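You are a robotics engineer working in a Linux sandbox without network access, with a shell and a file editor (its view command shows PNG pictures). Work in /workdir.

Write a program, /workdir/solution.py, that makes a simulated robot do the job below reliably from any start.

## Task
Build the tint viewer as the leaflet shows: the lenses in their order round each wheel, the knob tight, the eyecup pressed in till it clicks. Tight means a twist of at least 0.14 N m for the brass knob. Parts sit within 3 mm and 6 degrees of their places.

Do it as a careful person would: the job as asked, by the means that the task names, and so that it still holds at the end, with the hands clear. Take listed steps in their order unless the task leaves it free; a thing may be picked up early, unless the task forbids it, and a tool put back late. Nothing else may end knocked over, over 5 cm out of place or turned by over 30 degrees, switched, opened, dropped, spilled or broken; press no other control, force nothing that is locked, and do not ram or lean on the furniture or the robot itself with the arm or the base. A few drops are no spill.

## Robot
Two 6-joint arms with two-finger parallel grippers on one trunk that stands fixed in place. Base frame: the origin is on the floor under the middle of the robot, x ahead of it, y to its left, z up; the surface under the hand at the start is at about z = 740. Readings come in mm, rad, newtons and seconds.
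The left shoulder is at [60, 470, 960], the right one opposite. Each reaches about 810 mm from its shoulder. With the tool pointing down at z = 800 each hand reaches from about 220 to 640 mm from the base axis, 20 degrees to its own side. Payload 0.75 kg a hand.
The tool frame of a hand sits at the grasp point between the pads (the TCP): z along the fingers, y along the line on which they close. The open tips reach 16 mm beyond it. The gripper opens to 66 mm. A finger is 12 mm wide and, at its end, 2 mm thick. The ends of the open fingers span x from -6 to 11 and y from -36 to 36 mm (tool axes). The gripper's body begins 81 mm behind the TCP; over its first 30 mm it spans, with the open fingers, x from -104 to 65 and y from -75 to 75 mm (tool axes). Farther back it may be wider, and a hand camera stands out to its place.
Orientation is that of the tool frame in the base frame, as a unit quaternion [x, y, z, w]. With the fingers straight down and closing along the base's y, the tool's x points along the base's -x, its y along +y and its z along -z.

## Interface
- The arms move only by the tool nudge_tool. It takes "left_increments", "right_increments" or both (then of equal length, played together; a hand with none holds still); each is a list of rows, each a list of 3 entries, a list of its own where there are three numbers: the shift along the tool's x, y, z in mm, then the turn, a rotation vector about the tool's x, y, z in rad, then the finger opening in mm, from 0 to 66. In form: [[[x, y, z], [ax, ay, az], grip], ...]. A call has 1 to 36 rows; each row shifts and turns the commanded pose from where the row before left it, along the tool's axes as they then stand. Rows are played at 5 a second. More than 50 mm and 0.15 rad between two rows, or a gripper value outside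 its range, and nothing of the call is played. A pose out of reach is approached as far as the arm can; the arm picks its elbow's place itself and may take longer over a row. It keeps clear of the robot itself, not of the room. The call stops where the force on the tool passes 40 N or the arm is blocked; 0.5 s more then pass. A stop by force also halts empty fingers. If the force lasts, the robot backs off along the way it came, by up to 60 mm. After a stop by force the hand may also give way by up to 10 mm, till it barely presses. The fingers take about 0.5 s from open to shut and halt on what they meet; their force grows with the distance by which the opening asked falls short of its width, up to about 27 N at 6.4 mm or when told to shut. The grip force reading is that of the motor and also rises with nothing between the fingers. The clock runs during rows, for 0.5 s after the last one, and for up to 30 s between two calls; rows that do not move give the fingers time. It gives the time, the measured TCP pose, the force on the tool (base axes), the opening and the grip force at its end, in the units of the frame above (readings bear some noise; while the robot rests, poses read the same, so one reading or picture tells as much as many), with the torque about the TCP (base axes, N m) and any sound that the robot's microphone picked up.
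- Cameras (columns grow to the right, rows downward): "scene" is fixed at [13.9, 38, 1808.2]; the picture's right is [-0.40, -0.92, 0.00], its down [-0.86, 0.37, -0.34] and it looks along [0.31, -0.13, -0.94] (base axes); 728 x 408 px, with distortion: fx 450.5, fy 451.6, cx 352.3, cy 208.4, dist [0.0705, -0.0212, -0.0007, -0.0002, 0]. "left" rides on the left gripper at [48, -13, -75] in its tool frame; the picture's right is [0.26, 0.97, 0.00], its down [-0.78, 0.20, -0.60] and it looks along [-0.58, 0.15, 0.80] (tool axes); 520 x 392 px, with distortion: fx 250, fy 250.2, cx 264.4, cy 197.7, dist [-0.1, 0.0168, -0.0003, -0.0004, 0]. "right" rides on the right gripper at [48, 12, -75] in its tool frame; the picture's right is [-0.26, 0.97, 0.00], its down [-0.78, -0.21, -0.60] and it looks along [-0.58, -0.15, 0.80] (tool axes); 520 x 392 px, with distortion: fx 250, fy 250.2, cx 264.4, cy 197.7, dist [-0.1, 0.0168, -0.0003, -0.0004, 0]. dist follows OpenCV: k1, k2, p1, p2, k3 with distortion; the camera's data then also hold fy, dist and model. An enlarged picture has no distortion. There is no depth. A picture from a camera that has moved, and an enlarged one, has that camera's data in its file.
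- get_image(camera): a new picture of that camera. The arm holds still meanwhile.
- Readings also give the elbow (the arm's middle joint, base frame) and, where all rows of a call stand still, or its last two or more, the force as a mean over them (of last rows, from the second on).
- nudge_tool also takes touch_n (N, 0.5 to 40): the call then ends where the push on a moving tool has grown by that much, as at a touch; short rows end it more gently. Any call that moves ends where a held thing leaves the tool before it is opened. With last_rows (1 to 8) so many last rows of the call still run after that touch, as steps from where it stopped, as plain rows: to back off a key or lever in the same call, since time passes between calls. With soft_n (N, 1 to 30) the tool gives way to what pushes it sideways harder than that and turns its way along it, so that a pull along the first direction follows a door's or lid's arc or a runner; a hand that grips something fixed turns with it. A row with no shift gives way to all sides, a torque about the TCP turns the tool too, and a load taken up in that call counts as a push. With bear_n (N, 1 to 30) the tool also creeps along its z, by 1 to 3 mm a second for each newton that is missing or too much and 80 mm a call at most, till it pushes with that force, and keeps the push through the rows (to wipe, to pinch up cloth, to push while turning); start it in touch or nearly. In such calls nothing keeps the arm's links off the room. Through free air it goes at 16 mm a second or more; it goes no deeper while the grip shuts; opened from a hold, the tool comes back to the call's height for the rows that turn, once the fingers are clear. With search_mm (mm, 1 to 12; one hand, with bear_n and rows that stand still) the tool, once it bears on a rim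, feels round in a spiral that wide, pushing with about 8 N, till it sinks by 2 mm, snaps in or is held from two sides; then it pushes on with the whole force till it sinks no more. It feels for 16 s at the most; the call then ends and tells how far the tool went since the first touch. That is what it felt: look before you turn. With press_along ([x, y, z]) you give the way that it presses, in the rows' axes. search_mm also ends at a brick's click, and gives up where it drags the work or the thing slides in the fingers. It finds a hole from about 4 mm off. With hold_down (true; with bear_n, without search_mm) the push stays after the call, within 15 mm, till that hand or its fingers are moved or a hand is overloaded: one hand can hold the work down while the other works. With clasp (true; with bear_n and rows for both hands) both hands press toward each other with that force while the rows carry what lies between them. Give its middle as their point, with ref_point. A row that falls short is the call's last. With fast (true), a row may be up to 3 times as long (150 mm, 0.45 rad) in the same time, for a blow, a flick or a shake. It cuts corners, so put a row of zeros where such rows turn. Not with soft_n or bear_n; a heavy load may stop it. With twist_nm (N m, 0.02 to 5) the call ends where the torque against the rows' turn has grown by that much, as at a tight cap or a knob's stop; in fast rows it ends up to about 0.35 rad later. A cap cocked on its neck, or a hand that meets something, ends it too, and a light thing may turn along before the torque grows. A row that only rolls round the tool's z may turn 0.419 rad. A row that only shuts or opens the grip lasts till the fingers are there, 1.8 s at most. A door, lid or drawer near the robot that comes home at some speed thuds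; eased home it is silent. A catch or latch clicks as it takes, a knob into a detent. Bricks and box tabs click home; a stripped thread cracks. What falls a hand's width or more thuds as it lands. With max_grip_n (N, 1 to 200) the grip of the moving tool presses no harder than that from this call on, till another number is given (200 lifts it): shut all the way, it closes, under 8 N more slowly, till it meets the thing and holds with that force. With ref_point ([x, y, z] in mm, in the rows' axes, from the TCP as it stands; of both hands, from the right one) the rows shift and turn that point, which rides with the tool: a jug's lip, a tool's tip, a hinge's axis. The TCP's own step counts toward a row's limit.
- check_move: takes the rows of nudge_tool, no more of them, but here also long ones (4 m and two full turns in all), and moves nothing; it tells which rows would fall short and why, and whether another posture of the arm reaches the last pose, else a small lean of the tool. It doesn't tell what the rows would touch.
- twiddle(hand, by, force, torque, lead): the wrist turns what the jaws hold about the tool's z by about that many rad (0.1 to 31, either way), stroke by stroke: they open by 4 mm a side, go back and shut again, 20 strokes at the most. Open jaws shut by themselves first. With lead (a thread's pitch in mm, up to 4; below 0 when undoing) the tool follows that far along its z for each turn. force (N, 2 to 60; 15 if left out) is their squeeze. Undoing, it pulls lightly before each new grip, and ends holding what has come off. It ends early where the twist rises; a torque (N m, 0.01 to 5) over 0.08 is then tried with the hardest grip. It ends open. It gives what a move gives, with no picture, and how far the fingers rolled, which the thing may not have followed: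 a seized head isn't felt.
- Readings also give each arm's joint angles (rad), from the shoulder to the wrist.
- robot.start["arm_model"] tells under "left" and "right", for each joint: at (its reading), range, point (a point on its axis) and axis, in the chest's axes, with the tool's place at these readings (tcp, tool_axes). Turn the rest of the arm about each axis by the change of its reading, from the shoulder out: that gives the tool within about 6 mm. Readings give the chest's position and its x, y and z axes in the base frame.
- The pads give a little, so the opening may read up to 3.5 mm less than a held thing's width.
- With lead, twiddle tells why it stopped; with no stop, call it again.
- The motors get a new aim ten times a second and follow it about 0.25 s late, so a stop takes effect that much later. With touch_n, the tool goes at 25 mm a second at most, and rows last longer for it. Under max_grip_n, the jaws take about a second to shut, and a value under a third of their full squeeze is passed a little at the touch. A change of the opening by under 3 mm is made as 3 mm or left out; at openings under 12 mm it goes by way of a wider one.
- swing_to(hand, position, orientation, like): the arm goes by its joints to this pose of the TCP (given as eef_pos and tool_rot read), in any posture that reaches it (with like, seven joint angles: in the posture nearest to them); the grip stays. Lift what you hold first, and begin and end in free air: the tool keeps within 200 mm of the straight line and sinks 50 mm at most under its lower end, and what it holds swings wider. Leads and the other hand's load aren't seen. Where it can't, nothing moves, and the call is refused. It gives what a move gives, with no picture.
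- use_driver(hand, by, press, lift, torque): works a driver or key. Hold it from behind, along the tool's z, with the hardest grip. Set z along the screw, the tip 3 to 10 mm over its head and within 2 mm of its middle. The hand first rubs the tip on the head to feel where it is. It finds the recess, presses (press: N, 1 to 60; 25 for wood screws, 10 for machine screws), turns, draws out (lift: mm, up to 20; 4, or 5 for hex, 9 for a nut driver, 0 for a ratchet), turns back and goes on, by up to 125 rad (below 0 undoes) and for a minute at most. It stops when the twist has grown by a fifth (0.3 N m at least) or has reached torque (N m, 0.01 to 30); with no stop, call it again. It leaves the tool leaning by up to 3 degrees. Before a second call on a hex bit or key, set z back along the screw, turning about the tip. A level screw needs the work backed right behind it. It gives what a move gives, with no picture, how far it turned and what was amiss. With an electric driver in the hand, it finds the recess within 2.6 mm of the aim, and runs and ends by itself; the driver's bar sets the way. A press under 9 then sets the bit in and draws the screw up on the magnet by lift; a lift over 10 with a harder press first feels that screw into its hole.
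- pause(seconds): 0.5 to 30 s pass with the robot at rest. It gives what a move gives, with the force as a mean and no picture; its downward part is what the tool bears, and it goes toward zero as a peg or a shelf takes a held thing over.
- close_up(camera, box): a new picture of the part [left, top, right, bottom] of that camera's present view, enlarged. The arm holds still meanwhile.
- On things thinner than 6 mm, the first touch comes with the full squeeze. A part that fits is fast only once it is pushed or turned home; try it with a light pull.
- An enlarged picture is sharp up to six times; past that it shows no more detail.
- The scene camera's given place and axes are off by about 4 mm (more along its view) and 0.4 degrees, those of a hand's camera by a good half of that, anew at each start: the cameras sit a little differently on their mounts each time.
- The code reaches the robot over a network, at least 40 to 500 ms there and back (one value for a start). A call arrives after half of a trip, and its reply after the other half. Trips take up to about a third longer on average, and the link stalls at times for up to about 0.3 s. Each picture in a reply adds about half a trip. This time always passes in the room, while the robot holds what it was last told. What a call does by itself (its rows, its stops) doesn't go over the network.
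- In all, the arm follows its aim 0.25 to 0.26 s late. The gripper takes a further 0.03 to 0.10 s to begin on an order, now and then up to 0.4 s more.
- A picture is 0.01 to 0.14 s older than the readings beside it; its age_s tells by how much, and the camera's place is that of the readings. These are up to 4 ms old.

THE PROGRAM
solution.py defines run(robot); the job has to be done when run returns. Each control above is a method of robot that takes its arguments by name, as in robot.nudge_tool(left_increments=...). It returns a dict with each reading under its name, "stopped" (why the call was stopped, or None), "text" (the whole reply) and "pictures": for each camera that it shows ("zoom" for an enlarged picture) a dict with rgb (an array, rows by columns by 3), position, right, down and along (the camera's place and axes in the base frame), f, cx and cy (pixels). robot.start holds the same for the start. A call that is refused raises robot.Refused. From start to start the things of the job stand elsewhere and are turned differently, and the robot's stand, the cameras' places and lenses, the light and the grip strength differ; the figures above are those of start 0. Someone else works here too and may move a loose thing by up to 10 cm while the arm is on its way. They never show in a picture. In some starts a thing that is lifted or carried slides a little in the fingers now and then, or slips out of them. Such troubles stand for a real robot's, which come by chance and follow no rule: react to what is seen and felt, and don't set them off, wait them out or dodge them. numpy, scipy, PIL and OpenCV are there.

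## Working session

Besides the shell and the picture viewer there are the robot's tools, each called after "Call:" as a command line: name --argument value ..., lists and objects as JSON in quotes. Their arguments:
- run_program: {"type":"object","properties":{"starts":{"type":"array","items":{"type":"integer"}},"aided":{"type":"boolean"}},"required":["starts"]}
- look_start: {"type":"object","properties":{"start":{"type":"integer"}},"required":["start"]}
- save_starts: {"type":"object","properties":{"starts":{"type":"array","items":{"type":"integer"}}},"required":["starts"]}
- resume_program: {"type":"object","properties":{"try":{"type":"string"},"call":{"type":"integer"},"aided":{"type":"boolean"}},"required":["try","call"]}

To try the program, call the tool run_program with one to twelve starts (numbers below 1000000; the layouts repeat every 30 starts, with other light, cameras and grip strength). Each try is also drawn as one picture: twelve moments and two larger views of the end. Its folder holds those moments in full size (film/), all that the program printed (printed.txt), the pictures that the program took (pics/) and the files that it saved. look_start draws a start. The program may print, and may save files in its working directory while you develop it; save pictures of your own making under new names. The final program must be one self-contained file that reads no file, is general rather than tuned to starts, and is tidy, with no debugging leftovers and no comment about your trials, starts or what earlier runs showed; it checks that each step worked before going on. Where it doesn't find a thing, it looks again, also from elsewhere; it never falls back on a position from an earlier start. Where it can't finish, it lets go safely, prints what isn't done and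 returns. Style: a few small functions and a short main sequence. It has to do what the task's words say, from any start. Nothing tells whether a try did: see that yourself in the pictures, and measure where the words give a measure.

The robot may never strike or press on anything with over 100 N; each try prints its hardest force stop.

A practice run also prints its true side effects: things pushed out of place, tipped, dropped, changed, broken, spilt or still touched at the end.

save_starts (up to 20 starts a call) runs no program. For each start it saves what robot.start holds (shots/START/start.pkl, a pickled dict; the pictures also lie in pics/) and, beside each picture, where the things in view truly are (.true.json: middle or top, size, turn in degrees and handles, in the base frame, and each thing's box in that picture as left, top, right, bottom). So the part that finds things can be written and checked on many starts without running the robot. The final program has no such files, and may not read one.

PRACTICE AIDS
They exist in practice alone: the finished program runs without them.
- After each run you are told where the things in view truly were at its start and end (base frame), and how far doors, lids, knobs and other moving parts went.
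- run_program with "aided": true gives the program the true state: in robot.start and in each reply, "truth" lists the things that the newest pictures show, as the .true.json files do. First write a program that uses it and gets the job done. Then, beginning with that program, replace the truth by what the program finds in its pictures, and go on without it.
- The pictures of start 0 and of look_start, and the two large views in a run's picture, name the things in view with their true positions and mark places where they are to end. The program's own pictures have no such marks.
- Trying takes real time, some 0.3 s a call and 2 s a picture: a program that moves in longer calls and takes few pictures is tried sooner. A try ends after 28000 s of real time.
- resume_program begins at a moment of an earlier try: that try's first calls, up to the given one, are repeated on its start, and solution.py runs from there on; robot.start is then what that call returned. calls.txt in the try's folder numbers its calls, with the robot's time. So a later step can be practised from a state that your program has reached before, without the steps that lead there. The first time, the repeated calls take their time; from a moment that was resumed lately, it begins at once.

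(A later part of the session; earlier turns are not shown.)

Call:
resume_program --try "050_start85" --call 414

```text
start 85: the program ran to its end; ended at 1022 s after 231 calls; force stops 0; side effects: none; picture: runs/055_start85/film.png
truly, at the start (base frame, mm): tint viewer base middle [430.0, -81.0, 787.0], turned -95.0 degrees; white spacer middle [332.0, 91.0, 755.0], turned -92.0 degrees; white spacer middle [402.0, 89.0, 755.0], turned -92.0 degrees; white spacer middle [339.0, -244.0, 755.0], turned -90.0 degrees; lens wheel middle [531.0, 231.0, 754.0], turned -92.0 degrees; red tint lens middle [407.0, -374.0, 752.0], turned -90.0 degrees; orange tint lens middle [337.0, 289.0, 752.0], turned -92.0 degrees; yellow tint lens middle [337.0, -306.0, 752.0], turned -90.0 degrees; green tint lens middle [402.0, 151.0, 752.0], turned -92.0 degrees; brown tint lens middle [335.0, 221.0, 752.0], turned -92.0 degrees; grey tint lens middle [407.0, -442.0, 752.0], turned -90.0 degrees; lens wheel middle [533.0, -390.0, 754.0], turned -90.0 degrees; blue tint lens middle [407.0, 287.0, 752.0], turned -92.0 degrees; teal tint lens middle [337.0, -442.0, 752.0], turned -90.0 degrees; cream tint lens middle [405.0, 219.0, 752.0], turned -92.0 degrees; pink tint lens middle [419.0, -277.0, 752.0], turned -95.0 degrees
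truly, at the end (base frame, mm): tint viewer base middle [347.0, -39.0, 787.0], turned -103.0 degrees; white spacer middle [328.0, -35.0, 760.0], turned -107.0 degrees; white spacer middle [328.0, -35.0, 786.0], turned -104.0 degrees; white spacer middle [339.0, -244.0, 755.0], turned -90.0 degrees; lens wheel middle [328.0, -35.0, 773.0], turned -104.0 degrees; red tint lens middle [276.0, -22.0, 771.0], turned -126.0 degrees; orange tint lens middle [290.0, -73.0, 771.0], turned 104.0 degrees; yellow tint lens middle [343.0, -87.0, 771.0], turned -34.0 degrees; green tint lens middle [380.0, -48.0, 771.0], turned -90.0 degrees; brown tint lens middle [365.0, 4.0, 771.0], turned -166.0 degrees; grey tint lens middle [313.0, 17.0, 771.0], turned 96.0 degrees; lens wheel middle [327.0, -35.0, 799.0], turned -41.0 degrees; blue tint lens middle [407.0, 290.0, 752.0], turned -92.0 degrees; teal tint lens middle [337.0, -442.0, 752.0], turned -90.0 degrees; cream tint lens middle [404.0, 222.0, 752.0], turned -92.0 degrees; pink tint lens middle [380.0, -46.0, 797.0], turned -107.0 degrees
[645] real 433 s, cpu 77 s
```

```bash
cd /workdir && grep -c "heard: snap" runs/053_start83/dbg.txt runs/054_start84/dbg.txt; python3 dev/build.py && python3 dev/lint.py | grep -v "unused local"; cp solution.py /tmp/solution_056.py; rm -rf /tmp/src_056; cp -r src /tmp/src_056; cat src/a_geo.py src/c_view.py src/e_calib.py; grep -n -E "open\(|pickle|dbg|SPY|truth|sleep" solution.py
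```

```text
runs/053_start83/dbg.txt:1
runs/054_start84/dbg.txt:1
1859 lines
unused globals {'hole'}
unused methods set()
stored, never read set()
unknown attrs set()
long lines []
"""Builds the tint viewer with two soft arms, guided by the hand cameras. Lengths in mm, angles in rad.

The arms are first calibrated on the wheels and the base. Each part is found by fitting its edges to a picture, and is
measured again before it is gripped, in the fingers, and in its seat. The main sequence, `build`, is at the end.
"""
import contextlib
import functools
import itertools

import cv2
import numpy as np
from scipy.optimize import least_squares, linear_sum_assignment
from scipy.spatial import ConvexHull
from scipy.spatial.transform import Rotation

inv, norm = np.linalg.inv, np.linalg.norm


# ---------------------------------------------------------------- frames

def frame(shift=(0, 0, 0), turn=(0, 0, 0)):
    """A 4 x 4 pose from a shift and a rotation vector."""
    T = np.eye(4)
    T[:3, :3] = cv2.Rodrigues(np.array(turn, float))[0]
    T[:3, 3] = shift
    return T


def upright(x, y, z, yaw=0.0):
    return frame((x, y, z), (0, 0, yaw))


def moved(T, points):
    return np.asarray(points, float) @ T[:3, :3].T + T[:3, 3]


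def stepped(T, step):
    """T shifted, and turned about its own origin, by six numbers in the outer axes."""
    out = frame(T[:3, 3] + step[:3], step[3:])
    out[:3, :3] = out[:3, :3] @ T[:3, :3]
    return out


def difference(A, B):
    """The step that takes pose B to pose A."""
    turn = Rotation.from_matrix(A[..., :3, :3] @ B[..., :3, :3].swapaxes(-1, -2)).as_rotvec()
    return np.concatenate([A[..., :3, 3] - B[..., :3, 3], turn], -1)


def heading(T):
    return np.arctan2(T[1, 0], T[0, 0])


def tilt(T):
    return np.arccos(np.clip(T[2, 2], -1, 1))


def wrapped(angle, period=2 * np.pi):
    return (angle + period / 2) % period - period / 2


def spins(angles):
    """Rotation vectors about the upright."""
    return [(0, 0, angle) for angle in angles]


def polar(radius, angle):
    return np.array([radius * np.cos(angle), radius * np.sin(angle)])



# ---------------------------------------------------------------- pictures

FREE = np.array([30, 30, 30, 0.3, 0.3, 0.3])        # how far a fit may stray from its guess: shifts, then turns
LEVEL = np.array([30, 30, 1.5, 0.006, 0.006, 0.3])
UPRIGHT = np.array([30, 30, 5, 0.006, 0.006, 0.3])
STEADY = np.array([30, 30, 30, 1e-4, 1e-4, 0.3])
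PINNED = np.array([0.5, 0.5, 3, 0.006, 0.006, 0.3])
UNTURNED, WAVERING = spins([0]), spins([-0.06, 0, 0.06])
NARROW, WIDE = (6, 4, 3, 2, 2), (12, 9, 6, 4, 3, 2, 2)        # how many pixels a fit reaches for edges, round by round


def camera_pose(picture):
    T = frame(picture["position"])
    T[:3, :3] = Rotation.from_matrix(np.c_[picture["right"], picture["down"], picture["along"]]).as_matrix()
    return T


def sample(image, pixels):
    """The image at sub-pixel places; zero outside it."""
    flat = pixels.reshape(-1, 2).astype(np.float32)
    padded = np.vstack([flat, np.zeros((512 - len(flat) % 512, 2), np.float32)]).reshape(-1, 512, 2)
    values = cv2.remap(image, padded, None, cv2.INTER_LINEAR).reshape(len(padded) * 512, -1)
    return values[:len(flat)].reshape(*pixels.shape[:-1], values.shape[1])


def balance(normals):
    """Weights that make all directions of edges count alike, so that one straight line cannot pass for a part."""
    weights = (normals @ inv(normals.T @ normals / len(normals) + 0.03 * np.eye(2)) * normals).sum(1) + 1e-9
    return weights / weights.mean()


def best(fits, guess):
    """The best of some (pose, quality) pairs."""
    return max(fits, key=lambda fit: fit[1], default=(guess, 0.0))


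class View:
    """An undistorted picture, the true pose of its camera, and a mask of what the fingers leave clear."""

    def __init__(self, picture, pose, blockers=()):
        self.picture, self.rgb, self.pose, self.eye = picture, picture["rgb"], pose, pose[:3, 3]
        self.focus, self.centre = picture["f"], np.array([picture["cx"], picture["cy"]])
        self.image = cv2.GaussianBlur(16 * np.sqrt(self.rgb.astype(np.float32) + 4), (0, 0), 0.7)
        self.clear = np.pad(np.ones(np.subtract(self.rgb.shape[:2], 6), np.float32), 3)
        self.tinted, self.dice = np.ones_like(self.clear), np.random.default_rng(0)
        for corners in blockers:
            cv2.fillConvexPoly(self.clear, cv2.convexHull(self.pixels(corners).clip(-9999, 9999).astype(np.int32)), 0)

    def pixels(self, points):
        local = (points - self.eye) @ self.pose[:3, :3]
        return local[..., :2] / np.maximum(local[..., 2:], 1) * self.focus + self.centre

    def scale(self, point):
        """Pixels per mm at a point."""
        return self.focus / max((point - self.eye) @ self.pose[:3, 2], 50)

    def credit(self, T):
        """Less than 1 for a part that is seen nearly edge-on, where any straight lines may pass for it."""
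        ray = T[:3, 3] - self.eye
        return min(1.0, 0.65 + 1.2 * abs(ray @ T[:3, 2]) / norm(ray))

    def shows(self, points):
        return sample(self.clear, self.pixels(points))[..., 0] > 0.9

    def edges(self, shape, T, others=()):
        """Points and tangents of the edges that neither the part itself nor other (shape, pose) pairs hide."""
        eye = moved(inv(T), self.eye)
        edges = shape.edges(eye)
        points, tangents = np.hsplit(placed(T, edges[~shape.hides(edges[:, :3], eye)]), 2)
        keep = np.ones(len(points), bool)
        for other, pose in others:
            keep &= ~other.hides(moved(inv(pose), points), moved(inv(pose), self.eye), 1.0)
        return points[keep], tangents[keep]

    def ignore(self, things):
        """Masks the edges of these (shape, pose) pairs, so that a search finds only new things."""
        for shape, T in things:
            points, _ = self.edges(shape, T, [other for other in things if other[1] is not T])
            for u, v in self.pixels(points).clip(-99, 9999).round().astype(int).tolist():
                cv2.circle(self.clear, (u, v), 3, 0, -1)

    def confine(self, near, far, height):
        """Masks all that lies, at this height, outside a range of the base's x."""
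        flat = (np.dstack(np.indices(self.clear.shape)[::-1]) - self.centre) / self.focus
        rays = flat @ self.pose[:3, :2].T + self.pose[:3, 2]
        x = self.eye[0] + rays[..., 0] * (height - self.eye[2]) / np.minimum(rays[..., 2], -1e-6)
        self.clear *= (near < x) & (x < far)

    def favour(self, colours, point):
        """From now on only edges count that lie close by one of these colours, in light or shade."""
        image, like = np.log(cv2.GaussianBlur(self.rgb, (0, 0), 1) + 8.0), False
        hues = image - image.mean(2, keepdims=True)
        for colour in np.log(np.add(colours, 8.0)):
            hue, shade = colour - colour.mean(), image.mean(2) - colour.mean()
            depth = np.clip(hues @ hue / (hue @ hue + 1e-6), 0.8, 1.8)[..., None]
            like |= (norm(hues - depth * hue, axis=2) < 0.17 + 0.08 * norm(hue)) & (-0.9 < shade) & (shade < 0.45)
        self.tinted = cv2.dilate(like.astype(np.float32), np.ones((int(4 * self.scale(point)) * 2 + 3,) * 2))

    def colour(self, shape, T):
        """The logarithm of the red, green and blue on a part's top."""
        points = moved(T, shape.face)
        shown = self.pixels(points[self.shows(points)])
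        return np.log(np.median(sample(self.rgb, shown), 0) + 8.0) if len(shown) else np.zeros(3)

    def normals(self, points, tangents):
        pixels = self.pixels(points)
        along = self.pixels(points + 0.1 * tangents) - pixels
        return pixels, along[..., ::-1] * (-1, 1) / (norm(along, axis=-1, keepdims=True) + 1e-9)

    def offsets(self, pixels, normals, reach):
        """How far along its normal each pixel is from a strong edge nearby, and whether there is one."""
        steps = np.arange(-reach - 1, reach + 1.01, 0.5)
        across = pixels[:, None] + normals[:, None] * steps[:, None]
        profile = sum(sample(self.image, across + s * normals[:, None, ::-1] * (-1, 1)) for s in (-1.5, 0, 1.5)) / 3
        slope = norm(profile[:, 2:] - profile[:, :-2], axis=2)
        before, here, after, steps = slope[:, :-2], slope[:, 1:-1], slope[:, 2:], steps[2:-2]
        merit = np.sqrt(here) * np.exp(-0.5 * (steps / reach) ** 2) * ((here >= before) & (here >= after))
        best = (np.arange(len(pixels)), merit.argmax(1))
        a, b, c = before[best], here[best], after[best]
        fine = np.clip(0.5 * (a - c) / np.minimum(a - 2 * b + c, -1e-6), -1, 1)
        return steps[best[1]] + 0.5 * fine, (merit[best] > 0) & (b > 2.0)

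    def fit(self, shape, guess, slack=LEVEL, others=(), reach=NARROW):
        """The pose that lays the part's edges on the picture's, and the share of its visible edges that agree."""
        T, agreed, enough = guess, 0.0, min(0.4 * len(self.edges(shape, guess)[0]), 120)
        for r in reach:
            points, tangents = self.edges(shape, T, others)
            shown = self.shows(points)
            if shown.sum() < 20:
                return guess, 0.0
            points, tangents = points[shown], tangents[shown]
            enough = max(enough, 0.9 * len(points))        # a fit must not gain by hiding behind other things
            pixels, normals = self.normals(points, tangents)
            offsets, found = self.offsets(pixels, normals, r)
            rates = np.array([((self.pixels(moved(stepped(T, 1e-4 * s) @ inv(T), points)) - pixels) * normals).sum(1)
                              for s in np.eye(6)]).T / 1e-4
            prior, step = np.diag(1.5 / slack ** 2), np.zeros(6)
            for k in range(6):
                weight = found / (1 + ((offsets - rates @ step) / max(0.4, r / (2 + k))) ** 2)
                step = np.linalg.solve(rates.T @ (rates * weight[:, None]) + prior,
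                                       rates.T @ (weight * offsets) + prior @ difference(guess, T))
            T = stepped(T, step)
            close = abs(offsets - rates @ step) < max(0.5, 0.15 * self.scale(T[:3, 3]))
            agreed = balance(normals) @ (found * close * sample(self.tinted, pixels)[:, 0]) / max(len(points), enough)
        spin = difference(inv(guess) @ T, np.eye(4))[5] if shape.repeat == ROUND else 0
        return T @ upright(0, 0, 0, -spin), agreed * self.credit(T)

    def directions(self, blur):
        """Per pixel the doubled angle of the edge there, as a vector whose length saturates with contrast."""
        smooth = cv2.GaussianBlur(self.image, (0, 0), 0.6 * blur)
        gx, gy = (cv2.Sobel(smooth, -1, *order) * blur / 8 for order in ((1, 0), (0, 1)))
        xx, yy, xy = ((a * b).sum(2) for a, b in ((gx, gx), (gy, gy), (gx, gy)))
        return np.dstack([xx - yy, 2 * xy]) * (self.clear * self.tinted / (xx + yy + 25))[..., None]

    def search(self, shape, guess, radius, turns=UNTURNED, others=(), spacing=None, resting=False):
        """Likely (score, pose) pairs, best first: the guess turned about its middle, or on the ground, and shifted."""
        spacing = spacing or max(radius / 25, 1.5 / self.scale(guess[:3, 3]))
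        field = self.directions(max(1.0, 0.7 * spacing * self.scale(guess[:3, 3])))
        steps = np.arange(-np.ceil(radius / spacing), np.ceil(radius / spacing) + 1) * spacing
        shifts, peaks = np.stack(np.meshgrid(steps, steps, 0.0), -1).reshape(len(steps), -1, 3), []
        for turn in turns:
            T = stepped(guess @ frame(shape.middle), np.r_[0, 0, 0, turn]) @ frame(-shape.middle)
            T[2, 3] += guess[2, 3] - moved(T, shape.skin)[:, 2].min() if resting else 0
            points, tangents = self.edges(shape, T, others)
            if len(points):
                every = slice(None, None, len(points) // 90 + 1)
                pixels, n = self.normals(points[every] + shifts[:, :, None], tangents[every])
                seen = sample(field, pixels)
                match = seen[..., 0] * (n[..., 0] ** 2 - n[..., 1] ** 2) + seen[..., 1] * 2 * n.prod(-1)
                score = match @ balance(n[len(n) // 2, len(n) // 2]) * self.credit(T) / match.shape[-1]
                top = (score >= cv2.dilate(score, np.ones((5, 5)))) & (score > max(0.05, 0.4 * score.max()))
                peaks += [(s, frame(shift) @ T) for s, shift in zip(score[top], shifts[top])]
        return sorted(peaks, key=lambda peak: -peak[0])

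    def locate(self, shape, guess, radius, turns=UNTURNED, slack=LEVEL, others=()):
        """The best fit among the likeliest poses, and its quality."""
        likeliest = self.search(shape, guess, radius, turns, others)[:min(3 + len(turns) // 6, 16)]
        return best([self.fit(shape, T, slack, others, reach) for _, T in likeliest for reach in (NARROW, WIDE)], guess)

    def jogged(self, shape, T, others, reach):
        """Fits from eight poses close around T, to get out of a false fit."""
        jogs = self.dice.normal(size=(8, 6)) * np.repeat((0.7, 1.5 / shape.radius), 3)
        return [self.fit(shape, stepped(T @ frame(shape.middle), jog) @ frame(-shape.middle), FREE, others, reach)
                for jog in jogs]

    def measure(self, shape, guess, radius, turns=UNTURNED, others=()):
        """Locates a part in all six ways, but keeps the guess's tilt unless the picture clearly shows another."""
        T, quality = self.locate(shape, guess, radius, turns, FREE, others)
        for reach in (NARROW, WIDE, NARROW):
            if 0.35 < quality < 0.8:
                T, quality = best([(T, quality), *self.jogged(shape, T, others, reach)], guess)
        slant = np.cross(T[:3, 2], guess[:3, 2])
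        if norm(T[:3, 2] - guess[:3, 2]) * shape.radius < 1:
            T, quality = self.fit(shape, stepped(T, np.r_[0, 0, 0, slant]), STEADY, others, reach=(3, 2, 2))
        return T, quality

    def tumble(self, shape, guess, others):
        """Measures a part that may lie any way up near a guess."""
        level = frame(moved(guess, shape.middle) - shape.middle)
        alike = [other for other in others if other[0] is shape]
        peaks = self.search(shape, level, 30, shape.tumbles(), alike, 1 + shape.radius / 25)[:40]
        fits = [self.fit(shape, T, FREE, alike, (16, *WIDE)) for T in [guess] + [T for _, T in peaks]]
        for kept in (16, 6, 2):
            fits = sorted(fits, key=lambda fit: -fit[1])[:kept]
            fits += [fit for T, _ in fits for fit in self.jogged(shape, T, alike, WIDE)]
        return self.fit(shape, best(fits, guess)[0], FREE, others, (2, 2))

    def spot(self, shape, guess, radius, others=()):
        """Locates a big part that may lie far off, turned any way, in a picture whose camera is roughly known."""
        guesses = self.search(shape, guess, radius, shape.yaws(), others, spacing=5)[:5]
        return best([self.fit(shape, T, FREE, others, WIDE) for _, T in guesses], guess)


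# ---------------------------------------------------------------- calibration

TABLE, FLOOR, PLATE = 740.0, 745.0, 755.0       # heights of the table, the trays' floors and the base's top

AROUND = np.array([(0, 0), (-110, 0), (0, 110), (0, -110), (100, 0)])


class Calibration:
    """Fits both arms' errors to sightings of marks: parts that lie level at a known height."""

    def __init__(self, arms):
        self.arms, self.marks, self.sightings = arms, [], []
        self.finger_fit = dict.fromkeys(arms, 0.5)

    def add(self, arm, view, T, height, mark=None):
        """Takes in a sighting and gives its mark: a new one if there was none, or if the part must have been moved."""
        seen = (arm, arm.q, inv(view.pose) @ T)
        if mark is not None:
            self.sightings.append((*seen, mark))
            if self.adjust()[-1] < 15:
                return mark
            self.sightings.pop()
        self.marks.append(upright(*T[:2, 3], height, heading(T)))
        self.sightings.append((*seen, len(self.marks) - 1))
        self.adjust()
        return len(self.marks) - 1

    def fingers(self, arm, view):
        """Places the camera relative to the fingers, by the best sighting of them so far."""
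        if self.finger_fit[arm] > 0.93:
            return
        slack = np.array([4, 4, 4, 0.002, 0.002, 0.004])
        whole = View(view.picture, view.pose)
        T, quality = whole.locate(finger_edges(arm.gap), view.pose @ inv(arm.given_camera), 7, slack=slack)
        if quality > self.finger_fit[arm]:
            arm.camera, self.finger_fit[arm] = inv(T) @ view.pose, quality

    def adjust(self):
        """Fits errors and marks anew; gives by how many standard errors each sighting then misses."""
        n = len(ERRORS)
        arms, q, seen, mark = map(np.array, zip(*self.sightings))

        def marks(x):
            return np.array([stepped(T, np.r_[s[:2], 0, 0, 0, s[2] / 100])
                             for T, s in zip(self.marks, x[2 * n:].reshape(-1, 3))])

        def misses(x):
            cameras = np.zeros((len(q), 4, 4))
            for arm, errors in zip(self.arms, x[:2 * n].reshape(2, n) * ERRORS):
                cameras[arms == arm] = arm.pose(q[arms == arm], errors) @ arm.camera
            return difference(cameras @ seen, marks(x)[mark]) / (0.5, 0.5, 0.5, 0.002, 0.002, 0.002)

        x = np.concatenate([arm.errors / ERRORS for arm in self.arms] + [np.zeros(3 * len(self.marks))])
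        trust = np.ones((len(q), 1))
        for tolerance in (8, 4, 4):
            x = least_squares(lambda x: np.r_[(misses(x) * trust).ravel(), x[:2 * n], x[2 * n:] / 100], x, max_nfev=6).x
            miss = norm(misses(x), axis=1)
            trust = 1 / np.hypot(1, miss[:, None] / tolerance)
        for arm, errors in zip(self.arms, x[:2 * n].reshape(2, n) * ERRORS):
            arm.errors = errors
        self.marks = list(marks(x))
        return miss


def reachable(arm, make_pose, lean=0.0):
    """The pose that make_pose gives for the least lean, from this one on, at which the arm is not stretched out."""
    return min(map(make_pose, np.arange(lean, 0.75, 0.05)), key=lambda T: max(arm.stretch(T), 580))


def find_mark(arm, calibration, shape, height, spots):
    """Looks at one spot after the other until the part shows; the arm may not be calibrated yet."""
    for spot in spots:
        point = np.array([*spot, height])
        arm.go(reachable(arm, lambda lean: arm.vantage(point, 380, arm.bearing(point), lean), -0.1))
        view = arm.look()
        calibration.fingers(arm, view)
        T, quality = view.spot(shape, frame(point), 150)
        if quality > 0.45:
            return calibration.add(arm, view, T, height)
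    raise Unfinished("a wheel or the base is nowhere to be seen")


def circle_mark(arm, calibration, shape, mark, views):
    """Sights a mark from several (distance, turn, lean), and follows it if someone moves it."""
    for distance, turn, lean in views:
        known = calibration.marks[mark]
        point = moved(known, (20 if shape is BASE else 0, 0, 0))
        T = reachable(arm, lambda lean: arm.vantage(point, distance, arm.bearing(point) + turn, lean), lean)
        if arm.joints(T) is not None:
            arm.go(T)
            view = arm.look()
            calibration.fingers(arm, view)
            T, quality = view.locate(shape, known, 30, WAVERING, FREE)
            if quality > 0.45:
                mark = calibration.add(arm, view, T, known[2, 3], mark)
            else:
                mark = find_mark(arm, calibration, shape, known[2, 3], point[:2] + AROUND)
    return mark


def calibrate(arms):
    """Calibrates both arms on the wheels and the base; gives the poses of the base and of the wheels."""
    calibration, base, wheels = Calibration(arms), None, []
    for arm in arms:
        arm.go(parking(arm))
    for arm in arms:
        y = 310 * np.sign(arm.shoulder[1])
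        wheel = find_mark(arm, calibration, WHEEL, FLOOR, (520, y) + AROUND)
        views = [(290, 1.3, 0), (230, 0.4, 0.35), (230, -0.4, -0.2), (290, -1.3, 0)]
        wheels.append(circle_mark(arm, calibration, WHEEL, wheel, views))
        if base is None:
            base = find_mark(arm, calibration, BASE, PLATE, calibration.marks[wheel][:2, 3] - (60, y) + AROUND)
        base = circle_mark(arm, calibration, BASE, base, [(300, 0.5, 0), (260, -0.5, 0.3)])
        arm.go(parking(arm))
    return calibration, calibration.marks[base], [calibration.marks[k] for k in wheels]


def parking(arm):
    return hand_pose((290, 0.85 * arm.shoulder[1], 960), 0)
```

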